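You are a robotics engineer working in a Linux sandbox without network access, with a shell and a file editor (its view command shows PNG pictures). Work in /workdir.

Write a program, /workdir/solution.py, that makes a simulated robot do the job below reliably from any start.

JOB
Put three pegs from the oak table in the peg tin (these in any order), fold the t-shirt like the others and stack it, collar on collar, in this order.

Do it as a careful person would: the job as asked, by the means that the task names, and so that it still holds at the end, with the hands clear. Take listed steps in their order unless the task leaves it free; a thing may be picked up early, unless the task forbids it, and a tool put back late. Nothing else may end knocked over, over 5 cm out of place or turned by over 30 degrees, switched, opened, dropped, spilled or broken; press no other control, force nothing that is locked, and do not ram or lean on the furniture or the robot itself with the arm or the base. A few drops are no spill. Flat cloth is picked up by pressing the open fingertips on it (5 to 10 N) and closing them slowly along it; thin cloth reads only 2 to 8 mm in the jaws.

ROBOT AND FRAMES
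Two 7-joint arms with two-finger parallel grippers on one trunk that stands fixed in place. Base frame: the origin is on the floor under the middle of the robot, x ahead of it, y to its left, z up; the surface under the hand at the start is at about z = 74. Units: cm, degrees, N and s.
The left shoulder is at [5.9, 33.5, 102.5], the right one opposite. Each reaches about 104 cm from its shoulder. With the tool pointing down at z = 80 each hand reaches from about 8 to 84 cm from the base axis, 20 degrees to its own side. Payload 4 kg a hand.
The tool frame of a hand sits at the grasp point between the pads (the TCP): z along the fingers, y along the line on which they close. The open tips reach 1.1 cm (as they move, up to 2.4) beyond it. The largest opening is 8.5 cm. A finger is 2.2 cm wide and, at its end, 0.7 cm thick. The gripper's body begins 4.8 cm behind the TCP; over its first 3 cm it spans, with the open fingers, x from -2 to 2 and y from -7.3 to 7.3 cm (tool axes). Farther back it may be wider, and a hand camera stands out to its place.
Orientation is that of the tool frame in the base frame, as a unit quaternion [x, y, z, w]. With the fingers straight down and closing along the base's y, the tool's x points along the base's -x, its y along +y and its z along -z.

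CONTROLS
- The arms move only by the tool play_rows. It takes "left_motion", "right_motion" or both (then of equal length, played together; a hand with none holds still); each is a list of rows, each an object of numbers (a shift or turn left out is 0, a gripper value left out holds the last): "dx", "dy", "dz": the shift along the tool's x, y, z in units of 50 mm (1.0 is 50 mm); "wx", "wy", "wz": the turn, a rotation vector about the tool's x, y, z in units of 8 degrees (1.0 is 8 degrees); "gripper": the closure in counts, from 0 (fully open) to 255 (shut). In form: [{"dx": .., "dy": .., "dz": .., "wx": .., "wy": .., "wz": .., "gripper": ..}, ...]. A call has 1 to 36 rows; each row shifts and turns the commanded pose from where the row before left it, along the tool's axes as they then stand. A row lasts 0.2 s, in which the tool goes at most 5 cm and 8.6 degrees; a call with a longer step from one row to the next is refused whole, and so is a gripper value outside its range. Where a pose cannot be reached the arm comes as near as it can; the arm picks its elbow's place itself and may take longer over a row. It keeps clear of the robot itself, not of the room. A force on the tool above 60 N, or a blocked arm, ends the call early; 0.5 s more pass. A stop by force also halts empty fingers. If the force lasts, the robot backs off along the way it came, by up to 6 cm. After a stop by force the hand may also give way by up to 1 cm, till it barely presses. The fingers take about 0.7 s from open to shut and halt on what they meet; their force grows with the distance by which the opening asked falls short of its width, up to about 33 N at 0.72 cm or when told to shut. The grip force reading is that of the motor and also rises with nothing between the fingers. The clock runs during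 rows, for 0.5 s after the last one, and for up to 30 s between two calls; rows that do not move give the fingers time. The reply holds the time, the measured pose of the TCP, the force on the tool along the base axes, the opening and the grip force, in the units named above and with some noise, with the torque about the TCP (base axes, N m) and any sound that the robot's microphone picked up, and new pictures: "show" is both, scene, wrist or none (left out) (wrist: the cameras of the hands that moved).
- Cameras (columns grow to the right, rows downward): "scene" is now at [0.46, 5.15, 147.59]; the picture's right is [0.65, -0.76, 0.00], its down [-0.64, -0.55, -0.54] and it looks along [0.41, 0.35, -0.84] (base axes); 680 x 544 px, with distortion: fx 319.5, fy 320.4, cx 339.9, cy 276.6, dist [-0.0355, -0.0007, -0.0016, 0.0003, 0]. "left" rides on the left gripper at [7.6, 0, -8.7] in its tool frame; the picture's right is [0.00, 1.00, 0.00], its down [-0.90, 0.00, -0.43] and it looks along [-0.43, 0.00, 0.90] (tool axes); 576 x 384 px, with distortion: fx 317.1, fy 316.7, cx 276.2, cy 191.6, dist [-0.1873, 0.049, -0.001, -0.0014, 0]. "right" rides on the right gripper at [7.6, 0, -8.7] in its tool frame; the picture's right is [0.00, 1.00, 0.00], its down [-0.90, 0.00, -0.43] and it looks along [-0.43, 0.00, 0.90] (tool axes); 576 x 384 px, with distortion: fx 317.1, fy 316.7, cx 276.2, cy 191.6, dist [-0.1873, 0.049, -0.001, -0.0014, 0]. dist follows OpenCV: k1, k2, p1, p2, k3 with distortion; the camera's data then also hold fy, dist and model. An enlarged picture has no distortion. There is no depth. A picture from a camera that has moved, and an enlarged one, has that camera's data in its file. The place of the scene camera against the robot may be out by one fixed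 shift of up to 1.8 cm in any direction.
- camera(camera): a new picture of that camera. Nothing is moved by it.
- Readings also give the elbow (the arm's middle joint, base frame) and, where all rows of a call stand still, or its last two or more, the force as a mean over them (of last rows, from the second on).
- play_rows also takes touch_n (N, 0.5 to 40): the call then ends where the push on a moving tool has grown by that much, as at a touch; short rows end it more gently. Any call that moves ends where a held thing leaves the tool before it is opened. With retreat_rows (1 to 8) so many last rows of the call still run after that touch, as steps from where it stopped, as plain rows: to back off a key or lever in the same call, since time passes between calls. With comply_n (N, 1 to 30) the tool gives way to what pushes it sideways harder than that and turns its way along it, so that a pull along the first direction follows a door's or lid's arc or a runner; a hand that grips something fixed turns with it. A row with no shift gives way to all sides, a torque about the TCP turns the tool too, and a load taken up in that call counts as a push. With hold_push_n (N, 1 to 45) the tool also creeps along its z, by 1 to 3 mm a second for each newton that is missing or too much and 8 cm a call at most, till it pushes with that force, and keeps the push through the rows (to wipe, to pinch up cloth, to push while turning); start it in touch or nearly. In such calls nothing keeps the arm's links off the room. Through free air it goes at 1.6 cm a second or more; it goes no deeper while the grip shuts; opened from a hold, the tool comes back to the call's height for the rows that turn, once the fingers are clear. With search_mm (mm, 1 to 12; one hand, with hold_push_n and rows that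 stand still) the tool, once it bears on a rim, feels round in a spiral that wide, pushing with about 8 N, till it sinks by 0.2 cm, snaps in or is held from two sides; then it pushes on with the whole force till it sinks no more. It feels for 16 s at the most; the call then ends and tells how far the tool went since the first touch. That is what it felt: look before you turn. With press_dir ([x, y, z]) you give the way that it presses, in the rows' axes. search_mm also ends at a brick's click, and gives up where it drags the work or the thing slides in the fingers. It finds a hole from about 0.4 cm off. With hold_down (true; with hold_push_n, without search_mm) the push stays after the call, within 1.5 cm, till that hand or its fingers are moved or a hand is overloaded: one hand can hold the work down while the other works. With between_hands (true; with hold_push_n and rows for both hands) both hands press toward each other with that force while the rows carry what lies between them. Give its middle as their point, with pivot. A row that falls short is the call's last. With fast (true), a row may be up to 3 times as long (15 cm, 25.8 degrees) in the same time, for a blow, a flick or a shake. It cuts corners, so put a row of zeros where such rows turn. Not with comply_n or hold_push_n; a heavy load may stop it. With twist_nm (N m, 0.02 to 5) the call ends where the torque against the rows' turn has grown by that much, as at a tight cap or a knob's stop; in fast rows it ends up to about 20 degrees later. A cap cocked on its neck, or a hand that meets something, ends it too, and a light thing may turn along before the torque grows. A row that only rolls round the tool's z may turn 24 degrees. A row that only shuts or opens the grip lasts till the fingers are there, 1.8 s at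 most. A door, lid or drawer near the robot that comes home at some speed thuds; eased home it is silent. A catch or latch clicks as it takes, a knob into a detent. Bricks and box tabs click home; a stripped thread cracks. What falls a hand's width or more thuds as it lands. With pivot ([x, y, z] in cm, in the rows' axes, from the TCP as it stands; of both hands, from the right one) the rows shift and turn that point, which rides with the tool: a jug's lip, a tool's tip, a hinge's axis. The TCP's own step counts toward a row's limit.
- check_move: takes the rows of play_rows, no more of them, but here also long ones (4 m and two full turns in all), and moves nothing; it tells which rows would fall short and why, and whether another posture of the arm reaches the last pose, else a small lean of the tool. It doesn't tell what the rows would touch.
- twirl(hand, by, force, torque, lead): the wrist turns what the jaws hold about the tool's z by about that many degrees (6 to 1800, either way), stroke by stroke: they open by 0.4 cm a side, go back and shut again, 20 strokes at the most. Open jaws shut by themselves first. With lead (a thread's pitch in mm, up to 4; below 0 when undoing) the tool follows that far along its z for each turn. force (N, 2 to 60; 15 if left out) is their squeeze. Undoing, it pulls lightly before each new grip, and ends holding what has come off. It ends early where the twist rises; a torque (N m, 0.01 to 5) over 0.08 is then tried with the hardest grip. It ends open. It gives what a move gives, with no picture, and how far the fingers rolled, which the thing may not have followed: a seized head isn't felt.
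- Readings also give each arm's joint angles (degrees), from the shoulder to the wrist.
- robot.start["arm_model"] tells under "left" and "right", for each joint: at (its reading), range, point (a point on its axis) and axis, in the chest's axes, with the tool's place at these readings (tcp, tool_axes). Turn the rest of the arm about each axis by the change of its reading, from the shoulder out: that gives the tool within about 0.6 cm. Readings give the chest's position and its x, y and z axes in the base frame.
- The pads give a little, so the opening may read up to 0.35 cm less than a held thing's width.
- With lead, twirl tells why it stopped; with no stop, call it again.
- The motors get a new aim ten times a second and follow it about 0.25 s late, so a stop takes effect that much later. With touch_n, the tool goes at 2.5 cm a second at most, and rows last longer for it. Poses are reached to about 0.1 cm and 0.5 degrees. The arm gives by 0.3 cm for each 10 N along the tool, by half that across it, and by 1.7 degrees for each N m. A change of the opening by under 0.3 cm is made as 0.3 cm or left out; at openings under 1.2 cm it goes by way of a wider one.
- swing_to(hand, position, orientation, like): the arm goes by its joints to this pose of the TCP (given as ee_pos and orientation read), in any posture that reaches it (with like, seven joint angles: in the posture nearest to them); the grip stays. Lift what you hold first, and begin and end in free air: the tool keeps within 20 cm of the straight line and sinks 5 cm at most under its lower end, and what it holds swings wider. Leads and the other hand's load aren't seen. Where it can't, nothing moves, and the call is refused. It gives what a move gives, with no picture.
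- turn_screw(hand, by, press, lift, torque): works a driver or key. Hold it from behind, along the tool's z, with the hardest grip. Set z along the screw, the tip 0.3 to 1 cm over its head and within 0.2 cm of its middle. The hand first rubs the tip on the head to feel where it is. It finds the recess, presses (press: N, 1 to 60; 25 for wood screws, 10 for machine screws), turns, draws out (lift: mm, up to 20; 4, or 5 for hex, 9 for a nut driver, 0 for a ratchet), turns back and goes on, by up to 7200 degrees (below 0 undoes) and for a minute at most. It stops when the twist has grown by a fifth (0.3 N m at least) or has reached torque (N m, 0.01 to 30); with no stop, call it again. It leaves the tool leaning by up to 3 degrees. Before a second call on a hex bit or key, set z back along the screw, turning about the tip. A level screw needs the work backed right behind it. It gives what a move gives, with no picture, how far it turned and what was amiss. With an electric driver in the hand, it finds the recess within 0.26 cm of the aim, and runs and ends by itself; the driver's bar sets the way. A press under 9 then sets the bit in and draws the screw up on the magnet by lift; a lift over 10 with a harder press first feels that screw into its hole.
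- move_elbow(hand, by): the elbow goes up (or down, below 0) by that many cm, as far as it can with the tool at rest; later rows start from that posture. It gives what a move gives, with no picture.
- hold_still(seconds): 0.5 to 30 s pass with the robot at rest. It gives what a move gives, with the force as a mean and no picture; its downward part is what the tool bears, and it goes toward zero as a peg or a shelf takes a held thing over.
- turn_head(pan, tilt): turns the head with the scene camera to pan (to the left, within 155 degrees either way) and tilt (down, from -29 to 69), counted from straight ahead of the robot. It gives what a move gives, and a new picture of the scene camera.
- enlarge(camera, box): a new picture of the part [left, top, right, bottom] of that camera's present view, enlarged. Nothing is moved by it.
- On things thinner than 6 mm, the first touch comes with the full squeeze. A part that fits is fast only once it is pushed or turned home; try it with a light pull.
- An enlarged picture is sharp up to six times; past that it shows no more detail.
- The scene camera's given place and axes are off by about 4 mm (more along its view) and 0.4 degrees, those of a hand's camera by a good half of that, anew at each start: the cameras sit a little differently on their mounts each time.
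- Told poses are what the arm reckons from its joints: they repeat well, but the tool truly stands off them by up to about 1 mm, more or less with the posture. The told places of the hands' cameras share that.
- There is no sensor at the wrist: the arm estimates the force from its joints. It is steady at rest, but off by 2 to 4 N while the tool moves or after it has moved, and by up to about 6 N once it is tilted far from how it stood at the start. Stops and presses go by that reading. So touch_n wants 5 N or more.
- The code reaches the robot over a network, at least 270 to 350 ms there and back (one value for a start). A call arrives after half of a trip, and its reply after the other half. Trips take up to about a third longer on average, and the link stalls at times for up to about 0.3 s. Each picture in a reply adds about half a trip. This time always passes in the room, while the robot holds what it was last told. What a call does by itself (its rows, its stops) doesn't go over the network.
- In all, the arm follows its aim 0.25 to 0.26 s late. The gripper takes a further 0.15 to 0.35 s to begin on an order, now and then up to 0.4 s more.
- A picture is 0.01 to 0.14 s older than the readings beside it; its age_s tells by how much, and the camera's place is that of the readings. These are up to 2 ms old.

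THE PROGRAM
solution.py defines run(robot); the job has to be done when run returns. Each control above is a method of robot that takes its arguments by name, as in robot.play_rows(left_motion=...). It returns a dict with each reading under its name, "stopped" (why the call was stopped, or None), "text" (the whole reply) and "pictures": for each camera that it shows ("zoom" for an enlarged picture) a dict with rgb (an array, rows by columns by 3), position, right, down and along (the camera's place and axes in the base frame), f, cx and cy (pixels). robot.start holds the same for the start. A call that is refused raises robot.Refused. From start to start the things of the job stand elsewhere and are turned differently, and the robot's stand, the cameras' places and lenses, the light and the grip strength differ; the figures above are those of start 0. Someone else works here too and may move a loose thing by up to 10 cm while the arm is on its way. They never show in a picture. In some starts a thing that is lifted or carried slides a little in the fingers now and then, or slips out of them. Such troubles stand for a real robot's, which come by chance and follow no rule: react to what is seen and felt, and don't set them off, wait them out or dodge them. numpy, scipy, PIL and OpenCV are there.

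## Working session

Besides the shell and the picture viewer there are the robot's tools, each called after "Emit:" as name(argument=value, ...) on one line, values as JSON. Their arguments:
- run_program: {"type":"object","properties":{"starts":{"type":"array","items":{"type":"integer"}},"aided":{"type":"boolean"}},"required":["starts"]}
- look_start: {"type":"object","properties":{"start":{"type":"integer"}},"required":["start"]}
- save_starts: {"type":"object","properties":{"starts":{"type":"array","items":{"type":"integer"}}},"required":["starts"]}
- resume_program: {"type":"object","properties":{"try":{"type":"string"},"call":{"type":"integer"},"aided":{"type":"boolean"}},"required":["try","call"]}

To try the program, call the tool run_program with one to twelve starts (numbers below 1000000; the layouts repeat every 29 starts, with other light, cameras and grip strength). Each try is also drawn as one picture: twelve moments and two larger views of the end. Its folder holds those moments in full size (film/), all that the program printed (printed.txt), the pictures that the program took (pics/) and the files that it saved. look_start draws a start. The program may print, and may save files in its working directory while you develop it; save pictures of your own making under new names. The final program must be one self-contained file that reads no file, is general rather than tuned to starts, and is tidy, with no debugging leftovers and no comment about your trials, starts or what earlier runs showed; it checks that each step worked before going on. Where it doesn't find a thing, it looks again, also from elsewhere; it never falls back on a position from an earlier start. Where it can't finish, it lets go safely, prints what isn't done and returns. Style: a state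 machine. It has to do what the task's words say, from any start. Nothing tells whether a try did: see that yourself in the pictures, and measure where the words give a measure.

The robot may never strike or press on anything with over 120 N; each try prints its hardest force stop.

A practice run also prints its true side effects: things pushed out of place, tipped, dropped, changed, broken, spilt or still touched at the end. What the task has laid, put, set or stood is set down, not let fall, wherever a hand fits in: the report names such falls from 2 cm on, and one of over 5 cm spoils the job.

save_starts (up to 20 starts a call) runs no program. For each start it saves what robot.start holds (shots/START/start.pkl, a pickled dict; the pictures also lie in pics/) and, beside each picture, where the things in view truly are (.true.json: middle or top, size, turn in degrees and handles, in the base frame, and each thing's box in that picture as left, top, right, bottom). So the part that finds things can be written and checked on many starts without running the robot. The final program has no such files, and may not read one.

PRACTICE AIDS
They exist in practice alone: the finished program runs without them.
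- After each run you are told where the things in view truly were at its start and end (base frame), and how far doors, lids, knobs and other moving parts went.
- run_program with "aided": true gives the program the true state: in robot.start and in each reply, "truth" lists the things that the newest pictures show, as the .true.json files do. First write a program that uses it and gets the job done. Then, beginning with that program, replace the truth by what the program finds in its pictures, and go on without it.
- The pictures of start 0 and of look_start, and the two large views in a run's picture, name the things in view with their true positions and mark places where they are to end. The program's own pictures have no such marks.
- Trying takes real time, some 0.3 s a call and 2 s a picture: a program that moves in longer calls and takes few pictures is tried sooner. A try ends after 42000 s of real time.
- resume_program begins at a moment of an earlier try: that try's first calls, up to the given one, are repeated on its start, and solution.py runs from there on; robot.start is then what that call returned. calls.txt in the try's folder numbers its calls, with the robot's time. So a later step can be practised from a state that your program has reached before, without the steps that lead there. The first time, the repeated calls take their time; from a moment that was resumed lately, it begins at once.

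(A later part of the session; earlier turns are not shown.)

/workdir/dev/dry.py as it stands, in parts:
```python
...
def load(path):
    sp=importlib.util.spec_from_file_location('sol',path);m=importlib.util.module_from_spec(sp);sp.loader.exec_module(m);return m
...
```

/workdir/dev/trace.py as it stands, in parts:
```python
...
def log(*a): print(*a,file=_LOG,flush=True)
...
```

```bash
cd /workdir && cat src/plan.py
```

```text
# ---------------------------------------------------------------- choosing hands, postures and places

OUT_OF_REACH = 4.0  # a pair of postures that costs more than this cannot be taken
ONE_HAND, BOTH_HANDS = [(hand,) for hand in HANDS], [HANDS, HANDS[::-1]]
PEG_LEANS = np.arange(-15.0, 50, 5)
STACK_SPAN = 9.8  # between the pinches on the strip's half line; the farther apart, the more its hanging ends widen
PINCH_OPENING, WIDE_OPENING, RELEASE_OPENING = 4.0, 7.0, 3.0  # a pinch draws up a ridge of half its opening
# Places all over the pattern, and all over the strip between its side folds.
PATTERN = np.concatenate([PLAN[::18, ::18][FLAT[::18, ::18] > 0] - PATTERN_AT, both_sides(HALF_OUTLINE)])
STRIP = np.stack(grid(np.linspace(0, SHIRT_LENGTH - 2, 10), np.linspace(-0.5, 0.5, 5) * FOLD_WIDTH), axis=-1)

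# Pinching postures by hand, and the line between them: its middle, its bearing toward the first hand, its length.
# A steady grip does not roll the hands, which would draw pleats in the cloth.
Grip = namedtuple("Grip", "postures middle angle span steady", defaults=(False,))
# The line's middle, bearing and height at each stop of its way; `back` is the bearing in which the cloth trails.
Lay = namedtuple("Lay", "cost grip stops back")
# What each place on the table costs: for cloth that must lie flat, a corner that could snag, other cloth, and a hand.
Room = namedtuple("Room", "flat corners loose hands")


def peg_postures(hand, place, slant, steepest):
    """For each of PEG_LEANS, the easiest posture with the jaws across a peg at this place, give or take `slant`."""
    slants, flips = grid(np.linspace(-1, 1, 7), np.array([0.0, 180.0]))
    tip, out = above(place.centre, 0.3)[..., None, :], outward(hand, place.centre)[..., None, None]
    yaws = out + wrap(np.asarray(place.angle)[..., None, None] + flips + slants * slant - out)
    pointings = aim(yaws, PEG_LEANS[:, None])
    costs = sum(effort(hand, tip[..., None, :] + rise * UP, pointings, yaws) for rise in (0, 7)) / 2
    return cheapest(tip, pointings, yaws, costs + 0.7 * slants ** 2 + over(abs(PEG_LEANS[:, None]), 0, steepest))


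def peg_carries(start, end, steepest):
    """By hand, the postures that pick a peg up and that put it down. The same lean at both keeps it level."""
    return {hand: (peg_postures(hand, start, 40, 50), peg_postures(hand, end, 0, steepest)) for hand in HANDS}


def carry_cost(carries):
    return np.min([pick.cost + put.cost for pick, put in carries.values()], axis=(0, -1))


def best_carry(carries):
    hand = min(carries, key=lambda name: carry_cost({name: carries[name]}))
    lean = np.argmin(sum(posture.cost for posture in carries[hand]))
    return hand, *(Posture(posture.tip[0], posture.pointing[lean], posture.yaw[lean]) for posture in carries[hand])


def leant_from_wall(pick, tin):
    """A posture in the tin, with the hand leant away from the nearer long wall."""
    aside = heading(tin.angle + 90)
    offset = np.clip(dot(pick.tip[:2] - tin.centre, aside), -3, 3)
    return pick._replace(pointing=unit(pick.pointing + with_z(0.11 * offset * aside, 0.0)))


def peg_way(hand, start, end, bare, heights):
    """Stations that carry a peg low and, where there is room, over bare wood, so that a slip does no harm.

    `bare` tells how far each place is from the cloth and the table's edges; `heights` how high the peg must be there.
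    """
    first, last, shares = start.tip[:2], end.tip[:2], np.linspace(0, 1, 17)[:, None, None]
    vias = np.concatenate([PLAN[::16, ::16][bare[::16, ::16] > 3], [(first + last) / 2]])
    ways = np.concatenate([first + (vias - first) * shares[:-1], vias + (last - vias) * shares])
    steps, yaws = length(np.diff(ways, axis=0)), np.linspace(start.yaw, end.yaw, len(ways))
    risks = np.clip(8 - sample(bare, ways), 0, 12) / 2 + 3 * np.maximum(40 - length(ways - SHOULDER[hand][:2]), 0) / 10
    way = ways[:, (steps * (1 + risks[1:])).sum(axis=0).argmin()]
    tips = above(way, ndimage.maximum_filter1d(sample(heights, way), 7))
    lean = np.degrees(np.arcsin(roll(end.pointing, end.yaw)))
    postures = [hold_posture(hand, tip, yaw, wish=aim(yaw, lean)) for tip, yaw in zip(tips[:-1:4], yaws[:-1:4])]
    return [{hand: posture} for posture in [*postures, end._replace(tip=tips[-1])]]


def from_tin(tin):
    """How far each place is from the tin."""
    return -depth(filled(rectangle(*tin, TIN_SIZE)))


def distances(top, pile, tin):
    """How far each place is from the table's edge, the pile and the tin."""
    return depth(top), -depth(filled(rectangle(*pile, PILE_SIZE + 2))), from_tin(tin)


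def blocked_spot(top, pile, tin):
    """The best spot to spread the shirt on, if the tin takes room from it that is needed; else None."""
    edge, to_pile, to_tin = distances(top, pile, tin)
    radii = np.min([edge, to_pile, *(110 - length(PLAN - SHOULDER[hand][:2]) for hand in HANDS)], axis=0)
    if np.minimum(radii, to_tin).max() > min(26.5, radii.max() - 2):
        return None
    return PLAN[np.unravel_index(radii.argmax(), radii.shape)]


def plan_slide(top, things, tin, goals, costs, hands=HANDS):
    """The hand and its postures on a long wall that slide the tin to the best goal, in a bow round other things."""
    to_things = -depth(things)
    index, bows = grid(np.arange(len(goals)), np.arange(-8.0, 9, 4))
    shifts, shares = goals[index] - tin.centre, np.linspace(0, 1, 21)[:, None, None]
    ways = shares * shifts + np.sin(np.pi * shares) * bows[:, None] * across(unit(shifts))
    floor = placed(np.stack(grid(*[np.linspace(-0.5, 0.5, 5)] * 2), axis=-1) * TIN_SIZE, *tin)
    gaps = sample(np.minimum(to_things, depth(top) + 1.5), ways[..., None, :] + floor).min(axis=-1).clip(max=3)
    pinched = np.minimum(gaps[0], gaps[-1]) - gaps.min(axis=0)
    costs, options = costs[index] + 10 * pinched + 3 * (gaps[0] - gaps[-1]).clip(0) + abs(bows) / 20, []
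    for hand, wall, flip, lean in product(hands, (0.5, -0.5), (0, 180), (-15, 0, 15, 30)):
        tip = above(tin.centre + wall * TIN_SIZE[1] * heading(tin.angle + 90), TIN_HEIGHT - 1.8)
        yaw = outward(hand, tip) + wrap(tin.angle + flip - outward(hand, tip))
        tips, pointing = tip + with_z(ways, 0.1 * shares[..., 0]), aim(yaw, lean)
        totals = costs + effort(hand, tips[::10], pointing, yaw).sum(axis=0) + (lean / 40) ** 2
        totals += (4 - sample(to_things, tips).min(axis=0)).clip(0)
        options.append((totals.min(), hand, [Posture(place, pointing, yaw) for place in tips[::2, totals.argmin()]]))
    cost, *best = min(options, key=lambda option: option[0])
    if cost > 15:
        raise Trouble("there is no clear way for the tin")
    return best


def make_room(top, pile, tin):
    edge, to_pile, to_tin = distances(top, pile, tin)
    return Room(over(-edge, -5, -1.5) + over(-to_tin, -6, -2) + over(-to_pile, -6, -1),
                np.interp(np.min([edge, to_tin - 2, to_pile + 2], axis=0), [0, 6], [3, 0]),
                over(-edge, -3, 4) + over(-to_tin, -5, -1) + over(-to_pile, -2, 8),
                over(-edge, -4, -2) + over(-np.minimum(to_pile, to_tin), -7, -4))


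def take(order, first, second, skew):
    """The grip of these hands on two places, or of one hand on the first place with the second toward the cloth."""
    if len(order) == 1:
        angle = bearing(first - second) + 90
        return Grip({order[0]: pinch_posture(order[0], above(first, 0), angle, skew)}, first, angle, 0.0)
    tips, angle = dict(zip(order, (above(first, 0), above(second, 0)))), bearing(first - second)
    postures = {hand: pinch_posture(hand, tips[hand], angle, skew, partner(tips, hand)) for hand in order}
    return Grip(postures, (first + second) / 2, angle, length(first - second))


def grips(first, second, skew, orders=BOTH_HANDS):
    """The grips on two places that are in reach."""
    options = [take(order, first, second, skew) for order in orders]
    return [grip for grip in options if total(grip.postures) < OUT_OF_REACH]


def grip_cost(room, places, skew):
    """The cost of pinching pairs of places."""
    first, second = np.moveaxis(places, -2, 0)
    reach = np.minimum(*(total(take(order, first, second, skew).postures) for order in BOTH_HANDS))
    return np.minimum(reach + sample(room.hands, places).sum(axis=-1), 30)


def line_ends(hands, middle, angle, span, height):
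    return {hand: above(middle + way * span / 2 * heading(angle), height) for hand, way in zip(hands, (1, -1))}


def station(grip, middle, angle, height, wish=None):
    """The hands' postures with their line at a place, bearing and height."""
    tips = line_ends(grip.postures, middle, angle, grip.span, height)
    return {hand: hold_posture(hand, tips[hand], p.yaw + angle - grip.angle, partner(tips, hand), wish,
                               roll(p.pointing, p.yaw) if grip.steady else None)
            for hand, p in grip.postures.items()}


def trailing(back):
    """Fingers that point back at the cloth they draw, so that the pinched edge falls forward when let go."""
    return aim(back, 26)


def best_lay(grip, stops, back, cost):
    """The easiest of several ways, given side by side in the arrays."""
    each = np.zeros(len(cost))
    stops, back = [(middle + each[:, None], angle + each, height) for middle, angle, height in stops], back + each
    for stop in stops[:-2]:
        cost = cost + 0.6 * total(station(grip, *stop))
    cost = cost + total(grip.postures) + total(station(grip, *stops[-1], trailing(back)))
    best = cost.argmin()
    return Lay(cost[best], grip, [(middle[best], angle[best], height) for middle, angle, height in stops], back[best])


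def cheapest_plan(plans):
    return min(plans, key=lambda plan: plan.cost, default=None)


def hung(points, first, second):
    """Places of the pattern as they hang from two of them: down from their line, and along it toward the first."""
    offsets, along = np.asarray(points) - (first + second) / 2, unit(first - second)
    return np.stack([abs(dot(offsets, across(along))) - PINCH_OPENING / 2, dot(offsets, along)], axis=-1)


def laid(middle, angle, back, points):
    """Where hanging places come to lie, once they are drawn out behind the hands' line."""
    points = np.asarray(points)
    down, along = heading(back)[..., None, :], heading(angle)[..., None, :]
    return middle[..., None, :] + points[:, :1] * down + points[:, 1:] * along


def spread(grip, room, cloth, sides, ahead, flat=(), corners=()):
    """Plan to hang the cloth from a grip and to draw it out on the table.

    `cloth`, `flat` and `corners` are hanging places of the room's kinds. `sides` are the sides of the hands' line on
    which the cloth may trail. ahead(lying) is the cost of going on, where lying(places) tells where hanging places end.
    """
    drop, ends = cloth[:, 0].max(), [grip.span / 2, -grip.span / 2]
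    shoulders = np.array([SHOULDER[hand][:2] for hand in (list(grip.postures) * 2)[:2]] * 2)
    hands = list(product((-2, 4), ends))

    def fitting(middle, angle, back):
        kinds = (room.loose, cloth), (room.flat, flat), (room.corners, corners), (room.hands, hands)
        costs = [sample(field, laid(middle, angle, back, points)).max(-1) for field, points in kinds if len(points)]
        return sum(costs) + 0.2 * ((angle - grip.angle) / 90) ** 2

    def best_of(middle, angle, back):
        start = middle + (drop + 4) * heading(back)
        stops = [(grip.middle, grip.angle, 9),
                 (0.55 * grip.middle + 0.45 * start, 0.6 * grip.angle + 0.4 * angle, 0.75 * drop),
                 (start, angle, drop + 3),
                 ((start + middle) / 2, angle, drop / 2 + 1.5),
                 (middle + 4 * heading(back), angle, 3.5),
                 (middle, angle, 1.0)]
        return best_lay(grip, stops, back, fitting(middle, angle, back) + ahead(partial(laid, middle, angle, back)))

    places = PLAN[::16, ::16][room.hands[::16, ::16] < 1]
    index, turn, side = grid(np.arange(len(places)), np.arange(-120.0, 121, 15), sides)
    ways = places[index], grip.angle + turn, grip.angle + turn + 90 * side
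    reach = length(laid(*ways, list(product((0, drop + 4), ends))) - shoulders)
    rough = fitting(*ways) + (over(reach, 70, 98) + over(reach, 40, 20)).mean(axis=-1)
    chosen = np.argsort(rough)[:max((rough < rough.min() + 2.5).sum(), 200)]
    coarse = best_of(*(values[chosen[::len(chosen) // 350 + 1]] for values in ways))
    x, y, turn = grid(*[np.linspace(-1, 1, 5)] * 3)
    middle, angle, _ = coarse.stops[-1]
    return best_of(middle + 3 * np.stack([x, y], axis=-1), angle + 10 * turn, coarse.back + 10 * turn)


def tuck(grip, inward):
    """Plan to lift a fold line till the side beyond it hangs, and to lay the line down again over that side."""
    stops = [(grip.middle + shift * heading(inward), grip.angle, height)
             for shift, height in ((5, 8), (14.5, 16), (8, 9), (2, 3), (-0.5, 1))]
    return best_lay(grip, stops, inward, np.zeros(1))


def stack_grips(middle, collar, pile):
    """The upright grips on a strip's half line, with each camera facing either way; `collar` is the strip's bearing."""
    order = HANDS if dot(heading(pile.angle), pile.centre) > 0 else HANDS[::-1]
    angle = collar + 90
    tips = line_ends(order, middle, angle, STACK_SPAN, 0)
    options = [[pinch_posture(hand, tips[hand], angle, 8, partner(tips, hand), 22, [flip]) for flip in (0.0, 180.0)]
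               for hand in order]
    return [Grip(dict(zip(order, postures)), middle, angle, STACK_SPAN, steady=True) for postures in product(*options)]


def stack_cost(middle, collar, pile):
    """About what it costs to pinch a strip and to turn it to the pile's bearing."""
    turn, costs = wrap(pile.angle - collar), []
    for grip in stack_grips(middle, collar, pile):
        twists = [abs(p.yaw + turn - outward(hand, pile.centre)) for hand, p in grip.postures.items()]
        costs.append(total(grip.postures) + sum(over(twist, 100, 160) for twist in twists))
    return np.minimum(np.min(costs, axis=0) + (turn / 60) ** 2, 30)


def stack(grip, pile):
    """Plan to hang the strip by its half line and to draw it over the pile from the collar's end."""
    angle, back = grip.angle + wrap(pile.angle + 90 - grip.angle), heading(pile.angle)
    end, short = pile.centre - (SHIRT_LENGTH / 4 - WIDE_OPENING / 2 + 0.3) * back, np.arange(0.0, 6)
    run, hang = (24.5 - short)[:, None], PILE_HEIGHT + SHIRT_LENGTH / 2
    stops = [(grip.middle, grip.angle, 14),
             (grip.middle, grip.angle, hang),
             ((grip.middle + end + run * back) / 2, (grip.angle + angle) / 2, hang),
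             (end + run * back, angle, hang - 0.5),
             (end + np.minimum(run, 23) * back, angle, hang - 3),
             (end + 13 * back, angle, PILE_HEIGHT + 12),
             (end + 2.5 * back, angle, PILE_HEIGHT + 3.5),
             (end, angle, PILE_HEIGHT + 1.8)]
    return best_lay(grip, stops, pile.angle, 0.4 * short)


# ---- the ways to hang the shirt, and what each leaves to do

def fan(outline_half):
    """Hanging places all over a shape, given by its half width at some distances down."""
    downs, shares = grid(np.linspace(0, outline_half[-1][0], 11), np.linspace(-1, 1, 9))
    return np.stack([downs, shares * np.interp(downs, *np.transpose(outline_half))], axis=-1)


def plan_cone(grip, room):
    """From one end the shirt hangs as a cone, whose other end is a corner."""
    def ahead(lying):
        return np.mean([grip_cost(room, lying([[0, 0], [48, aside]]), 45) for aside in (-7, 7)], axis=0)

    return spread(grip, room, fan([[0, 4], [18, 11], [38, 16], [50, 13]]), (1, -1), ahead)


def plan_pair(grip, room):
    """Between two ends the shirt hangs as a triangle, or by its sleeves."""
    def ahead(lying):
        return np.mean([grip_cost(room, lying([[0, way * 24], [32, way * 7]]), 45) for way in (1, -1)], axis=0)

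    return spread(grip, room, fan([[0, 27], [14, 24], [28, 20], [38, 12]]), (1, -1), ahead)


def fold_pinches(side):
    """The places of the pattern that are pinched for a side's fold: at the shoulder and at the hem."""
    return np.array([[43.5, side * FOLD_LINE], [2.0, side * FOLD_LINE]])


def collar_bearing(lying, ends):
    hem, collar = np.moveaxis(lying(hung([[0, 0], [SHIRT_LENGTH, 0]], *ends)), -2, 0)
    return bearing(collar - hem)


def plan_edge(grip, room, pile, ends, trail):
    """Between two neighbouring corners, `ends` in the pattern, the shirt hangs flat.

    The side that hung lowest comes to lie smoothest, and is best folded first.
    """
    def ahead(lying):
        folds = [grip_cost(room, lying(hung(fold_pinches(side), *ends)), 25) + 1.5 * (side * ends[:, 1] > 0).all()
                 for side in (1, -1)]
        return np.minimum(*folds) + over(abs(wrap(collar_bearing(lying, ends) - pile.angle)), 30, 150)

    hem_corners = both_sides(HALF_OUTLINE[:1])
    return spread(grip, room, hung(PATTERN, *ends), (trail,), ahead, hung(STRIP, *ends), hung(hem_corners, *ends))


def plan_first_side(grip, room, pile, side):
    """Hung by a fold line and drawn out again, the shirt comes to lie on the side beyond that line."""
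    ends = fold_pinches(side)

    def ahead(lying):
        half = lying(hung([[SHIRT_LENGTH / 2, 0]], *ends))[..., 0, :]
        second_fold = grip_cost(room, lying(hung(fold_pinches(-side), *ends)), 25)
        return second_fold + stack_cost(half, collar_bearing(lying, ends), pile)

    far_corners = HALF_OUTLINE[[0, 3]] * [1, -side]
    return spread(grip, room, hung(PATTERN, *ends), (-side,), ahead, hung(STRIP, *ends), hung(far_corners, *ends))
```

```bash
cd /workdir && cat src/arms.py; d=$(ls -d runs/026_*start9*); echo $d; ls $d | head -20; cat $d/printed.txt | cut -c1-150; sed -n 60,75p $d/calls.txt | cut -c1-220
```

```text
"""Put three pegs in the peg tin, then fold the t-shirt and stack it on the pile.

The heaped shirt is hung up and drawn out on the table till it lies flat, front up. Its sides are then folded under,
and the strip is hung by its middle and drawn over the pile, so that the collar comes to lie on top. The steps are the
states of `Job`, at the end of this file. Lengths are in cm, angles in degrees and forces in N, all in the base frame.
"""
import re
from collections import namedtuple
from contextlib import suppress
from functools import partial
from itertools import product

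import cv2
import numpy as np
from scipy import ndimage, optimize
from scipy.spatial.transform import Rotation

HANDS = ("left", "right")
SIDE = {"left": 1, "right": -1}
SHOULDER = {hand: np.array([6.0, 33.0 * SIDE[hand], 102.5]) for hand in HANDS}
UPPER_ARM, FOREARM, HAND_LENGTH = 42.1, 31.4, 33.35
FINGER = 2.4  # from the TCP to the ends of the shut fingers
TABLE = 74.0
UP = np.array([0.0, 0.0, 1.0])


class Trouble(Exception):
    """A step did not go as it should."""


class OutOfSight(Trouble):
    """A thing is not in the head's picture."""


# ---------------------------------------------------------------- geometry

def dot(first, second):
    return np.einsum("...i,...i->...", first, second)


def length(vector):
    return np.sqrt(dot(vector, vector))


def unit(vector):
    return vector / (length(vector)[..., None] + 1e-9)


def heading(degrees):
    return np.stack([np.cos(np.radians(degrees)), np.sin(np.radians(degrees))], axis=-1)


def bearing(vector):
    return np.degrees(np.arctan2(vector[..., 1], vector[..., 0]))


def wrap(degrees, period=360.0):
    return (degrees + period / 2) % period - period / 2


def across(vector):
    """The vector turned a quarter turn to the left."""
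    return np.stack([-vector[..., 1], vector[..., 0]], axis=-1)


def with_z(xy, z):
    return np.stack(np.broadcast_arrays(xy[..., 0], xy[..., 1], z), axis=-1)


def above(xy, height):
    """The point at a height over the table."""
    return with_z(xy, TABLE + height)


def grid(*ranges):
    """Every combination of the ranges' values, one flat array for each range."""
    return [values.ravel() for values in np.meshgrid(*ranges, indexing="ij")]


def straight(points):
    """The ends of the straight line through a row of points, and the most by which a point misses it."""
    shares = np.linspace(0, 1, len(points))
    slope, start = np.polyfit(shares, points, 1)
    return start, start + slope, length(points - start - shares[:, None] * slope).max()


def over(value, easy, limit):
    """A cost that is zero as far as `easy`, one at `limit` and steep beyond it."""
    share = np.maximum((value - easy) / (limit - easy), 0)
    return np.minimum(share, 1) ** 3 + 30 * np.maximum(share - 1, 0)


# ---------------------------------------------------------------- postures

# The fingertips' place, the way the fingers point, and the bearing of the camera's side of the hand.
Posture = namedtuple("Posture", "tip pointing yaw cost opening", defaults=(0.0, None))


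def aim(direction, lean):
    """Straight down, leant toward a bearing."""
    return with_z(heading(direction) * np.sin(np.radians(lean))[..., None], -np.cos(np.radians(lean)))


def camera_side(pointing, yaw):
    level = with_z(heading(yaw), 0.0)
    return unit(level - pointing * dot(level, pointing)[..., None])


def tool_axes(posture):
    side = camera_side(posture.pointing, posture.yaw)
    return Rotation.from_matrix(np.column_stack([side, np.cross(posture.pointing, side), posture.pointing]))


def outward(hand, tip):
    return bearing(tip[..., :2] - SHOULDER[hand][:2])


def arm_joints(hand, tip, pointing):
    """The elbow, held upright, and the wrist."""
    wrist = tip - HAND_LENGTH * pointing
    span, along = length(wrist - SHOULDER[hand])[..., None], unit(wrist - SHOULDER[hand])
    out = np.minimum((span ** 2 + UPPER_ARM ** 2 - FOREARM ** 2) / (2 * span), UPPER_ARM)
    return SHOULDER[hand] + along * out + unit(UP - along * along[..., 2:]) * np.sqrt(UPPER_ARM ** 2 - out ** 2), wrist


def effort(hand, tip, pointing, yaw, other=None):
    """How near a posture comes to the arm's limits, to the table and to the other hand's fingertips."""
    elbow, wrist = arm_joints(hand, tip, pointing)
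    reach, forearm = wrist - SHOULDER[hand], unit(wrist - elbow)
    span, swing = length(reach), bearing(reach)
    camera = tip + 7.6 * camera_side(pointing, yaw) - 11.1 * pointing
    out = unit(reach[..., :2])
    slopes = [np.degrees(np.arctan2(dot(link[..., :2], out), -link[..., 2])) for link in (forearm, pointing)]
    lean = np.degrees(np.arccos(-pointing[..., 2]))
    cost = (over(span, 60, 71.5) + over(span, 38, 31) + over(-SIDE[hand] * swing, 55, 82)
            + over(dot(forearm, pointing), 0.1, -0.3) + over(slopes[0] - slopes[1], 30, -25)
            + over(abs(yaw - swing), 100, 160) + over(lean - 4 * (tip[..., 2] - TABLE), 22, 53)
            + over(camera[..., 2] - TABLE, 9, 6))
    if other is not None:
        apart = (other - tip)[..., :2]
        room = np.maximum(length(apart) / 2, length(apart) - 11)
        for point, radius, margin in ((camera, 3, 3), (tip - 12 * pointing, 4.5, 2), (wrist, 5, 7)):
            cost = cost + over(room - radius - dot((point - tip)[..., :2], unit(apart)), margin, 0.3)
    return cost


def cheapest(tip, pointings, yaws, costs):
    """The best of the postures that lie along the last axis of the costs."""
    pick = costs.argmin(axis=-1)[..., None]
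    pointing = np.take_along_axis(np.broadcast_to(pointings, costs.shape + (3,)), pick[..., None], -2)[..., 0, :]
    yaw = np.take_along_axis(np.broadcast_to(yaws, costs.shape), pick, -1)[..., 0]
    return Posture(tip, pointing, yaw, costs.min(axis=-1))


def roll(pointing, yaw):
    """How much the fingers lean toward the camera's side, which twists pinched cloth in its own plane."""
    return dot(pointing[..., :2], heading(yaw))


def hold_posture(hand, tip, yaw, other=None, wish=None, keep_roll=None):
    """The easiest posture with a given yaw; if they can, the fingers point as `wish` does and keep a roll."""
    swerves, leans = grid(np.arange(-180.0, 180, 30 if keep_roll is None else 10),
                          [0.0, 8, 16, 24, 32, 39, 46, 52, 59, 67, 75, 82, 88])
    useful = np.where(leans == 0, swerves == 0, (leans < 35) | (abs(swerves) < 70))
    yaw, out = np.asarray(yaw)[..., None], outward(hand, tip)[..., None]
    pointings = aim(out + swerves[useful], leans[useful])
    costs = effort(hand, tip[..., None, :], pointings, yaw, None if other is None else other[..., None, :])
    if wish is None:
        costs += 0.3 * length(pointings - aim(out, 18)) ** 2
    else:
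        costs += length(pointings - wish[..., None, :]) ** 2
    if keep_roll is not None:
        costs += 5 * (roll(pointings, yaw) - keep_roll) ** 2
    return cheapest(tip, pointings, yaw, costs)


def pinch_posture(hand, tip, ridge, skew, other=None, steep=80, flips=(0.0, 180.0)):
    """The easiest posture with level fingertips that pinch up a ridge along a bearing.

    The ridge may be off by `skew`, or by twice that if need be. A lean of `steep` costs one. `flips` are the ends of
    the ridge that the camera may face.
    """
    skews, flips, leans = grid([-2, -1.4, -0.9, -0.45, 0, 0.45, 0.9, 1.4, 2], flips,
                               [-22.0, -15, -7, 0, 9, 17, 24, 30, 36, 42, 48])
    out = outward(hand, tip)[..., None]
    yaws = out + wrap(np.asarray(ridge)[..., None] + flips + skews * skew - out)
    pointings = aim(yaws, leans)
    costs = effort(hand, tip[..., None, :], pointings, yaws, None if other is None else other[..., None, :])
    costs += 0.4 * skews ** 2 + (leans / steep) ** 2 + 0.1 * ((yaws - out) / 90) ** 2
    return cheapest(tip, pointings, yaws, costs)


def crowding(postures):
    """How near the arms come to each other."""
    if len(postures) < 2:
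        return 0.0
    points = []
    for hand, posture in postures.items():
        elbow, wrist = arm_joints(hand, posture.tip, posture.pointing)
        links = ((SHOULDER[hand], elbow), (elbow, wrist), (wrist, posture.tip - 9 * posture.pointing))
        points.append(np.stack([a + (b - a) * share for a, b in links for share in (0, 0.25, 0.5, 0.75)], axis=-2))
    return over(length(points[0][..., None, :] - points[1][..., None, :, :]).min(axis=(-1, -2)), 22, 12.5)


def total(postures):
    return sum(posture.cost for posture in postures.values()) + crowding(postures)


# ---------------------------------------------------------------- arms

class Arms:
    """Moves the hands through postures and keeps the newest readings."""

    def __init__(self, robot):
        self.robot = robot
        self.now = dict(robot.start)

    def call(self, control, **arguments):
        try:
            reply = getattr(self.robot, control)(**arguments)
        except self.robot.Refused as refusal:
            raise Trouble(f"{control} was refused: {refusal}") from refusal
        self.now.update(reply)
        return reply

    def axes(self, hand):
        return Rotation.from_quat(self.now[hand + "_orientation"])

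    def tip(self, hand):
        return self.now[hand + "_ee_pos"] + self.axes(hand).apply(FINGER * UP)

    def posture(self, hand):
        _, closing, pointing = self.axes(hand).as_matrix().T
        out = outward(hand, self.tip(hand))
        return Posture(self.tip(hand), pointing, out + wrap(bearing(closing) + 90 - out))

    def opening(self, hand):
        return self.now[hand + "_opening"]

    def rows(self, stations, pace):
        """Rows that take the hands from station to station in step, and how many of them lead to each station."""
        poses = {hand: (self.tip(hand), self.axes(hand)) for hand in stations[0]}
        rows, counts = {hand: [] for hand in poses}, []
        for station in stations:
            legs, count = {}, 1
            for hand, (tip, axes) in poses.items():
                shift, turn = station[hand].tip - tip, (axes.inv() * tool_axes(station[hand])).as_rotvec()
                far = length(shift) + FINGER * length(turn[:2])
                count = max(count, int(np.ceil(max(far / 4.9 / pace, np.degrees(length(turn)) / 8.4 / max(pace, 1)))))
                legs[hand] = shift, turn
            for hand, (shift, turn) in legs.items():
                step = Rotation.from_rotvec(turn / count)
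                for _ in range(count):
                    tip, axes = poses[hand]
                    poses[hand] = tip + shift / count, axes * step
                    along = axes.inv().apply(shift / count) + FINGER * (UP - step.apply(UP))
                    row = dict(zip(("dx", "dy", "dz", "wx", "wy", "wz"), [*along / 5, *np.degrees(turn) / count / 8]))
                    if station[hand].opening is not None:
                        row["gripper"] = closure(station[hand].opening)
                    rows[hand].append({name: float(value) for name, value in row.items()})
            counts.append(count)
        return rows, np.cumsum(counts)

    def move(self, stations, pace=1.0, **options):
        """Play the stations, each a posture for every moving hand. Tells whether a touch ended the move.

        Where a hand falls only a little short of a row, the move goes on from there.
        """
        if pace > 1:
            options["fast"] = True
        for _ in range(10):
            rows, ends = self.rows(stations, pace)
            reply = self.call("play_rows", **{hand + "_motion": rows[hand][:36] for hand in rows}, **options)
            if reply["stopped"] and "touch_n" in options and "left the tool" not in reply["stopped"]:
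                return True
            short = re.search(r"row (\d+)[^\n]*short by ([\d.]+) cm", reply["text"])
            if reply["stopped"] or "out of reach" in reply["text"] and not (short and float(short[2]) < 3.5):
                break
            stations = [station for station, end in zip(stations, ends) if end > (int(short[1]) if short else 36)]
            if not stations:
                return False
        raise Trouble(reply["stopped"] or "a hand fell short")

    def grip(self, hands, opening):
        self.call("play_rows", **{hand + "_motion": [{"gripper": closure(opening)}] for hand in hands})

    def arcs(self, goals, opening=None):
        """Stations that take the hands round their shoulders to the goals' places and yaws."""
        stations = [{} for _ in range(4)]
        for hand, goal in goals.items():
            start, end = (np.array([outward(hand, p.tip), length((p.tip - SHOULDER[hand])[:2]), p.tip[2], p.yaw])
                          for p in (self.posture(hand), goal))
            for index, station in enumerate(stations, 1):
                angle, radius, z, yaw = start + (end - start) * index / len(stations)
                tip = with_z(SHOULDER[hand][:2] + radius * heading(angle), z)
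                others = [other.tip for name, other in goals.items() if name != hand and index == len(stations)]
                station[hand] = hold_posture(hand, tip, yaw, *others)._replace(opening=opening)
        return stations

    @staticmethod
    def parking(hand):
        tip = above(SHOULDER[hand][:2] + 46 * heading(72.0 * SIDE[hand]), 30)
        return hold_posture(hand, tip, outward(hand, tip))

    def parked(self, hand):
        return length(self.tip(hand) - self.parking(hand).tip) < 2

    def reset(self, hand):
        """Swing to the parking place with the elbow upright."""
        goal = self.parking(hand)
        self.call("swing_to", hand=hand, position=(goal.tip - FINGER * goal.pointing).tolist(),
                  orientation=tool_axes(goal).as_quat().tolist(), like=[-72, 21, 0, 77, 0, 82, 0])

    def park(self):
        """Raise the hands and take them out to the sides, clear of the head's view."""
        away = {hand: self.posture(hand) for hand in HANDS if not self.parked(hand)}
        if away:
            tips = {hand: with_z(now.tip, max(now.tip[2], TABLE + 24)) for hand, now in away.items()}
            with suppress(Trouble):
                self.move([{hand: hold_posture(hand, tips[hand], now.yaw, partner(tips, hand))
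                            for hand, now in away.items()}], 1.5)
                self.move(self.arcs({hand: self.parking(hand) for hand in away}), 1.5)
        for hand in sorted(HANDS, key=lambda name: -SIDE[name] * self.tip(name)[1]):
            if not self.parked(hand) or max(abs(self.now[hand + "_joint angles"][joint]) for joint in (2, 4)) > 30:
                self.reset(hand)


def closure(opening):
    return float(255 * (1 - opening / 8.5))


def partner(places, hand):
    """The other hand's place, if it has one."""
    return next((place for name, place in places.items() if name != hand), None)
runs/026_start9
calls.txt
film
film.png
log.txt
pics
printed.txt
solution.py
st003.pkl
st004.pkl
st005.pkl
st007.pkl
st008.pkl
st011.pkl
st013.pkl
st018.pkl
st024.pkl
st026.pkl
st029.pkl
st031.pkl
st036.pkl
move_peg: DROP end [8.2 0.1] 2 with 0 in
move_peg: DROP in [ 0.1 -1.9] -6 with 1 in
  free [ 60.2 -16.5] tin [ 65.5 -24.8]
move_peg: a finger came down on the tin
  free [ 60.2 -16.5] tin [ 65.5 -24.8]
move_peg: a finger came down on the tin
  free [ 60.2 -16.5] tin [ 65.5 -24.8]
move_peg: a finger came down on the tin
move_peg: a finger came down on something
move_peg: the jaws missed the peg
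  take [-1.5  1. ] 28 0.4
  taken
move_peg: the jaws missed the peg
move_peg: DROP end [-10.5  -0.6] -16 with 2 in
  free [ 74.5 -18.2] tin [ 63.8 -25.2]
  slid [-6.8  1.2]
pegs 3 tries 2
60 162.4 s play_rows
61 166.4 s play_rows
62 166.7 s enlarge
63 174.7 s play_rows
64 175.9 s play_rows
65 176.2 s camera
66 179.1 s play_rows
67 181.3 s play_rows
68 183.5 s play_rows
69 187.0 s play_rows
70 187.3 s enlarge
71 192.0 s play_rows
72 192.3 s camera
73 196.2 s play_rows
74 200.2 s play_rows
75 200.6 s enlarge
```

```bash
cd /workdir && cat dev/trace.py; python3 - <<'EOF'
import pickle,glob,numpy as np
d='runs/026_start9'
print(open(d+'/log.txt').read()[:300])
L=open(d+'/log.txt').read().splitlines()
for l in L:
    if l.split()[0].isdigit() and 62<=int(l.split()[0])<=70: print(l[:260])
EOF
grep -n "start 9" -A12 runs/026*/*.txt 2>/dev/null | head; ls runs/026_start9/pics | head -60 | tr '\n' ' '
```

```text
# ---- development only: log every call
import time as _time, pickle as _pickle
_LOG=open('log.txt','w');_T0=_time.time();_N=[0]
def log(*a): print(*a,file=_LOG,flush=True)
_plain=Arms.call
def _traced(self,control,**k):
    r=_plain(self,control,**k);_N[0]+=1
    if any(p for p in r.get('pictures',{}).values()):
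        _pickle.dump(dict(self.now,pictures=r['pictures'],job={a:(tuple(b) if isinstance(b,Place) else b) for a,b in vars(self).items() if a in('table','tin','pile','correction')}),open(f'st{_N[0]:03d}.pkl','wb'))
    n=len(k.get('left_motion',k.get('right_motion',[])))
    if 'left_ee_pos' in r and control not in('enlarge','camera'):
        log(f"#{_N[0]} {control}{n or ''} {[a for a in k if not a.endswith('motion')] if n else ''} t={r['t']} real={_time.time()-_T0:.0f}",*[f"{h[0]}:{self.tip(h).round(1).tolist()} ln{np.degrees(np.arccos(min(1,-self.axes(h).apply(UP)[2]))):.0f} j3={r[h+'_joint angles'][2]:.0f} F{r[h+'_contact_force']} o{r[h+'_opening']}" for h in HANDS if not n or h+'_motion' in k],(r['stopped'] or '')[:70])
        ex=[l for l in r['text'].split('\n') if l and not l.startswith(('t:','left_','right_','chest','head','left joints','right joints','stopped in'))]
        if ex: log('    ',ex)
    else:
        log(f"#{_N[0]} {control}")
        for t in r.get('truth',[]) if control=='enlarge' and self.pegs_in==3 else []:
            if 'own_corners' in t: log('   TRUE',t['own_corners'],t['neck'],t.get('lies_open'),t.get('top_z'))
    return r
Arms.call=_traced
def _fmt(x):
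    if isinstance(x,(np.ndarray,float,np.floating)): return np.round(np.asarray(x,float),1).tolist()
    if isinstance(x,Grip): return ('/'.join(h[0] for h in x.postures),_fmt(x.middle),_fmt(x.angle),_fmt(x.span),_fmt(total(x.postures)))
    if isinstance(x,Lay): return ('cost',_fmt(x.cost),'end',_fmt(x.stops[-1]),'back',_fmt(x.back))
    if isinstance(x,(tuple,list)): return [_fmt(a) for a in x]
    return getattr(x,'__name__',x if isinstance(x,(int,str,bool,type(None))) else '.')
def _watch(cls,name,before):
    f=getattr(cls,name)
    def g(self,*a,**k):
        if before: log(f'== {name}',*[_fmt(x) for x in a if isinstance(x,(Grip,Lay))])
        t=_time.process_time()
        try: r=f(self,*a,**k)
        except Trouble as e: log(f'!! {name}: {e}');raise
        if not before: log(f'   {name}{_fmt([x for x in a if isinstance(x,int)]) if cls is Shirt else ""} ->',_fmt(r),f'{_time.process_time()-t:.1f}s')
        if name=='calibrate': log('   correction',_fmt(self.correction),'table',_fmt(self.table))
        if name in('check_stack','unfold','make_way','return_tin'): log('   tin',_fmt(self.tin),'pile',_fmt(self.pile))
        return r
    g.__name__=name;setattr(cls,name,g)
for _n in 'make_way return_tin slide_tin survey calibrate move_peg search_pegs unfold pinch lay hang_and_lay take_off_pile lay_by_end lay_by_pair lay_by_edge fold_first_side fold_second_side fold_onto_pile check_stack recover'.split():
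    if hasattr(Job,_n): _watch(Job,_n,True)
for _n in 'match fold_line fit_top'.split(): _watch(Shirt,_n,False)
for _n in 'pile_below overhangs'.split(): _watch(Scene,_n,False)
_edges=Job.folded_edges
def _logged_edges(self,shirt):
    e=_edges(self,shirt);log('   widths',_fmt(length(e[0]-e[1])),'crooked',_fmt(straight(e[0])[2]),_fmt(straight(e.mean(axis=0))[2]));return e
Job.folded_edges=_logged_edges
_watch(Job,'visible_pegs',False)
MOST_PINCHES=34
_check=Job.check_stack
def check_stack(self):
    r=_check(self);log('STACKED',self.stacked)
    return r
Job.check_stack=check_stack
_let_go=Job.let_go
def _split(self,hands,stations=()):
    if len(stations)==8:
        self.move(stations[:4]);self.zoom(np.array([self.tip(h)+[0,0,z] for h in HANDS for z in(0,-28)]),70);stations=stations[4:]
    _let_go(self,hands,stations)
Job.let_go=_split
== survey
#1 swing_to  t=7.8 real=5 l:[20.2, 76.8, 104.0] ln16 j3=4 F[0.5, -0.8, -0.9] o8.51 r:[46.7, -27.8, 99.1] ln0 j3=-80 F[-0.1, 0.0, -0.1] o8.51 
#2 swing_to  t=15.6 real=11 l:[20.2, 76.8, 104.0] ln16 j3=4 F[-1.3, -1.5, -0.6] o8.51 r:[20.2, -76.8, 104.0] ln16 j3=-0 F[0.8, -0.1, -0.4] o8.51 
#3
000_left.json 000_left.png 000_right.json 000_right.png 000_scene.json 000_scene.png 005_scene.json 005_scene.png 006_scene.json 006_scene.png 007_zoom.json 007_zoom.png 010_zoom.json 010_zoom.png 011_zoom.json 011_zoom.png 015_zoom.json 015_zoom.png 018_right.json 018_right.png 025_right.json 025_right.png 033_zoom.json 033_zoom.png 036_right.json 036_right.png 040_zoom.json 040_zoom.png 043_right.json 043_right.png 050_right.json 050_right.png 059_zoom.json 059_zoom.png 062_right.json 062_right.png 069_right.json 069_right.png 077_zoom.json 077_zoom.png 080_right.json 080_right.png 084_zoom.json 084_zoom.png 088_right.json 088_right.png 094_zoom.json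 094_zoom.png 096_right.json 096_right.png 100_zoom.json 100_zoom.png 103_right.json 103_right.png 109_zoom.json 109_zoom.png 112_right.json 112_right.png 115_zoom.json 115_zoom.png 
```

```bash
cd /workdir && grep -n -E "^#(6[0-9]|7[0-1]) |^==|^!!" runs/026_start9/log.txt | sed -n 8,30p | cut -c1-230; python3 - <<'EOF'
import pickle,cv2,numpy as np
ims=[]
for n in (59,65):
    import glob
    f=f'runs/026_start9/st{n:03d}.pkl'
    try: s=pickle.load(open(f,'rb'))
    except Exception as e: print(e);continue
    ims.append(list(s['pictures'].values())[0]['rgb'][...,::-1])
cv2.imwrite('tmp/a.png',np.hstack(ims))
EOF
```

```text
67:!! move_peg: DROP in [ 0.1 -1.9] -6 with 1 in
68:== recover
76:== move_peg
77:#60 play_rows1 ['fast'] t=162.4 real=200 r:[63.3, -25.3, 98.2] ln16 j3=-25 F[0.2, -1.4, -1.0] o8.47 
78:#61 play_rows12 ['fast'] t=166.4 real=204 r:[20.2, -76.6, 104.2] ln16 j3=6 F[0.5, -0.5, -0.4] o8.47 
79:#62 enlarge
81:== slide_tin
82:#63 play_rows13 ['fast'] t=174.7 real=216 r:[66.7, -20.4, 89.6] ln16 j3=-17 F[-0.3, 0.3, -2.0] o3.65 
83:#64 play_rows2 [] t=175.9 real=217 r:[65.5, -24.7, 83.0] ln15 j3=-11 F[-0.1, -0.2, -0.6] o3.65 
84:#65 camera
85:#66 play_rows3 [] t=179.1 real=220 r:[66.5, -19.8, 79.8] ln15 j3=-8 F[-0.5, -0.8, -1.3] o3.65 
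86:#67 play_rows4 ['touch_n'] t=181.3 real=223 r:[66.5, -19.8, 77.8] ln15 j3=-8 F[0.8, 0.2, -0.8] o3.65 stopped in row 4 (right hand): the force on the tool changed by as muc
87:!! slide_tin: a finger came down on the tin
88:!! move_peg: a finger came down on the tin
89:== recover
90:#68 play_rows3 ['fast'] t=183.5 real=225 r:[66.4, -19.8, 97.9] ln16 j3=-16 F[1.0, -0.2, -1.0] o3.65 
91:#69 play_rows13 ['fast'] t=187.0 real=228 r:[20.2, -76.8, 104.2] ln16 j3=11 F[0.9, -0.6, -1.5] o3.65 
92:#70 enlarge
93:#71 play_rows13 ['fast'] t=192.0 real=234 r:[63.1, -25.2, 97.8] ln24 j3=-24 F[0.7, -0.7, -1.0] o8.51 
96:== move_peg
101:== slide_tin
107:!! slide_tin: a finger came down on the tin
108:!! move_peg: a finger came down on the tin
```

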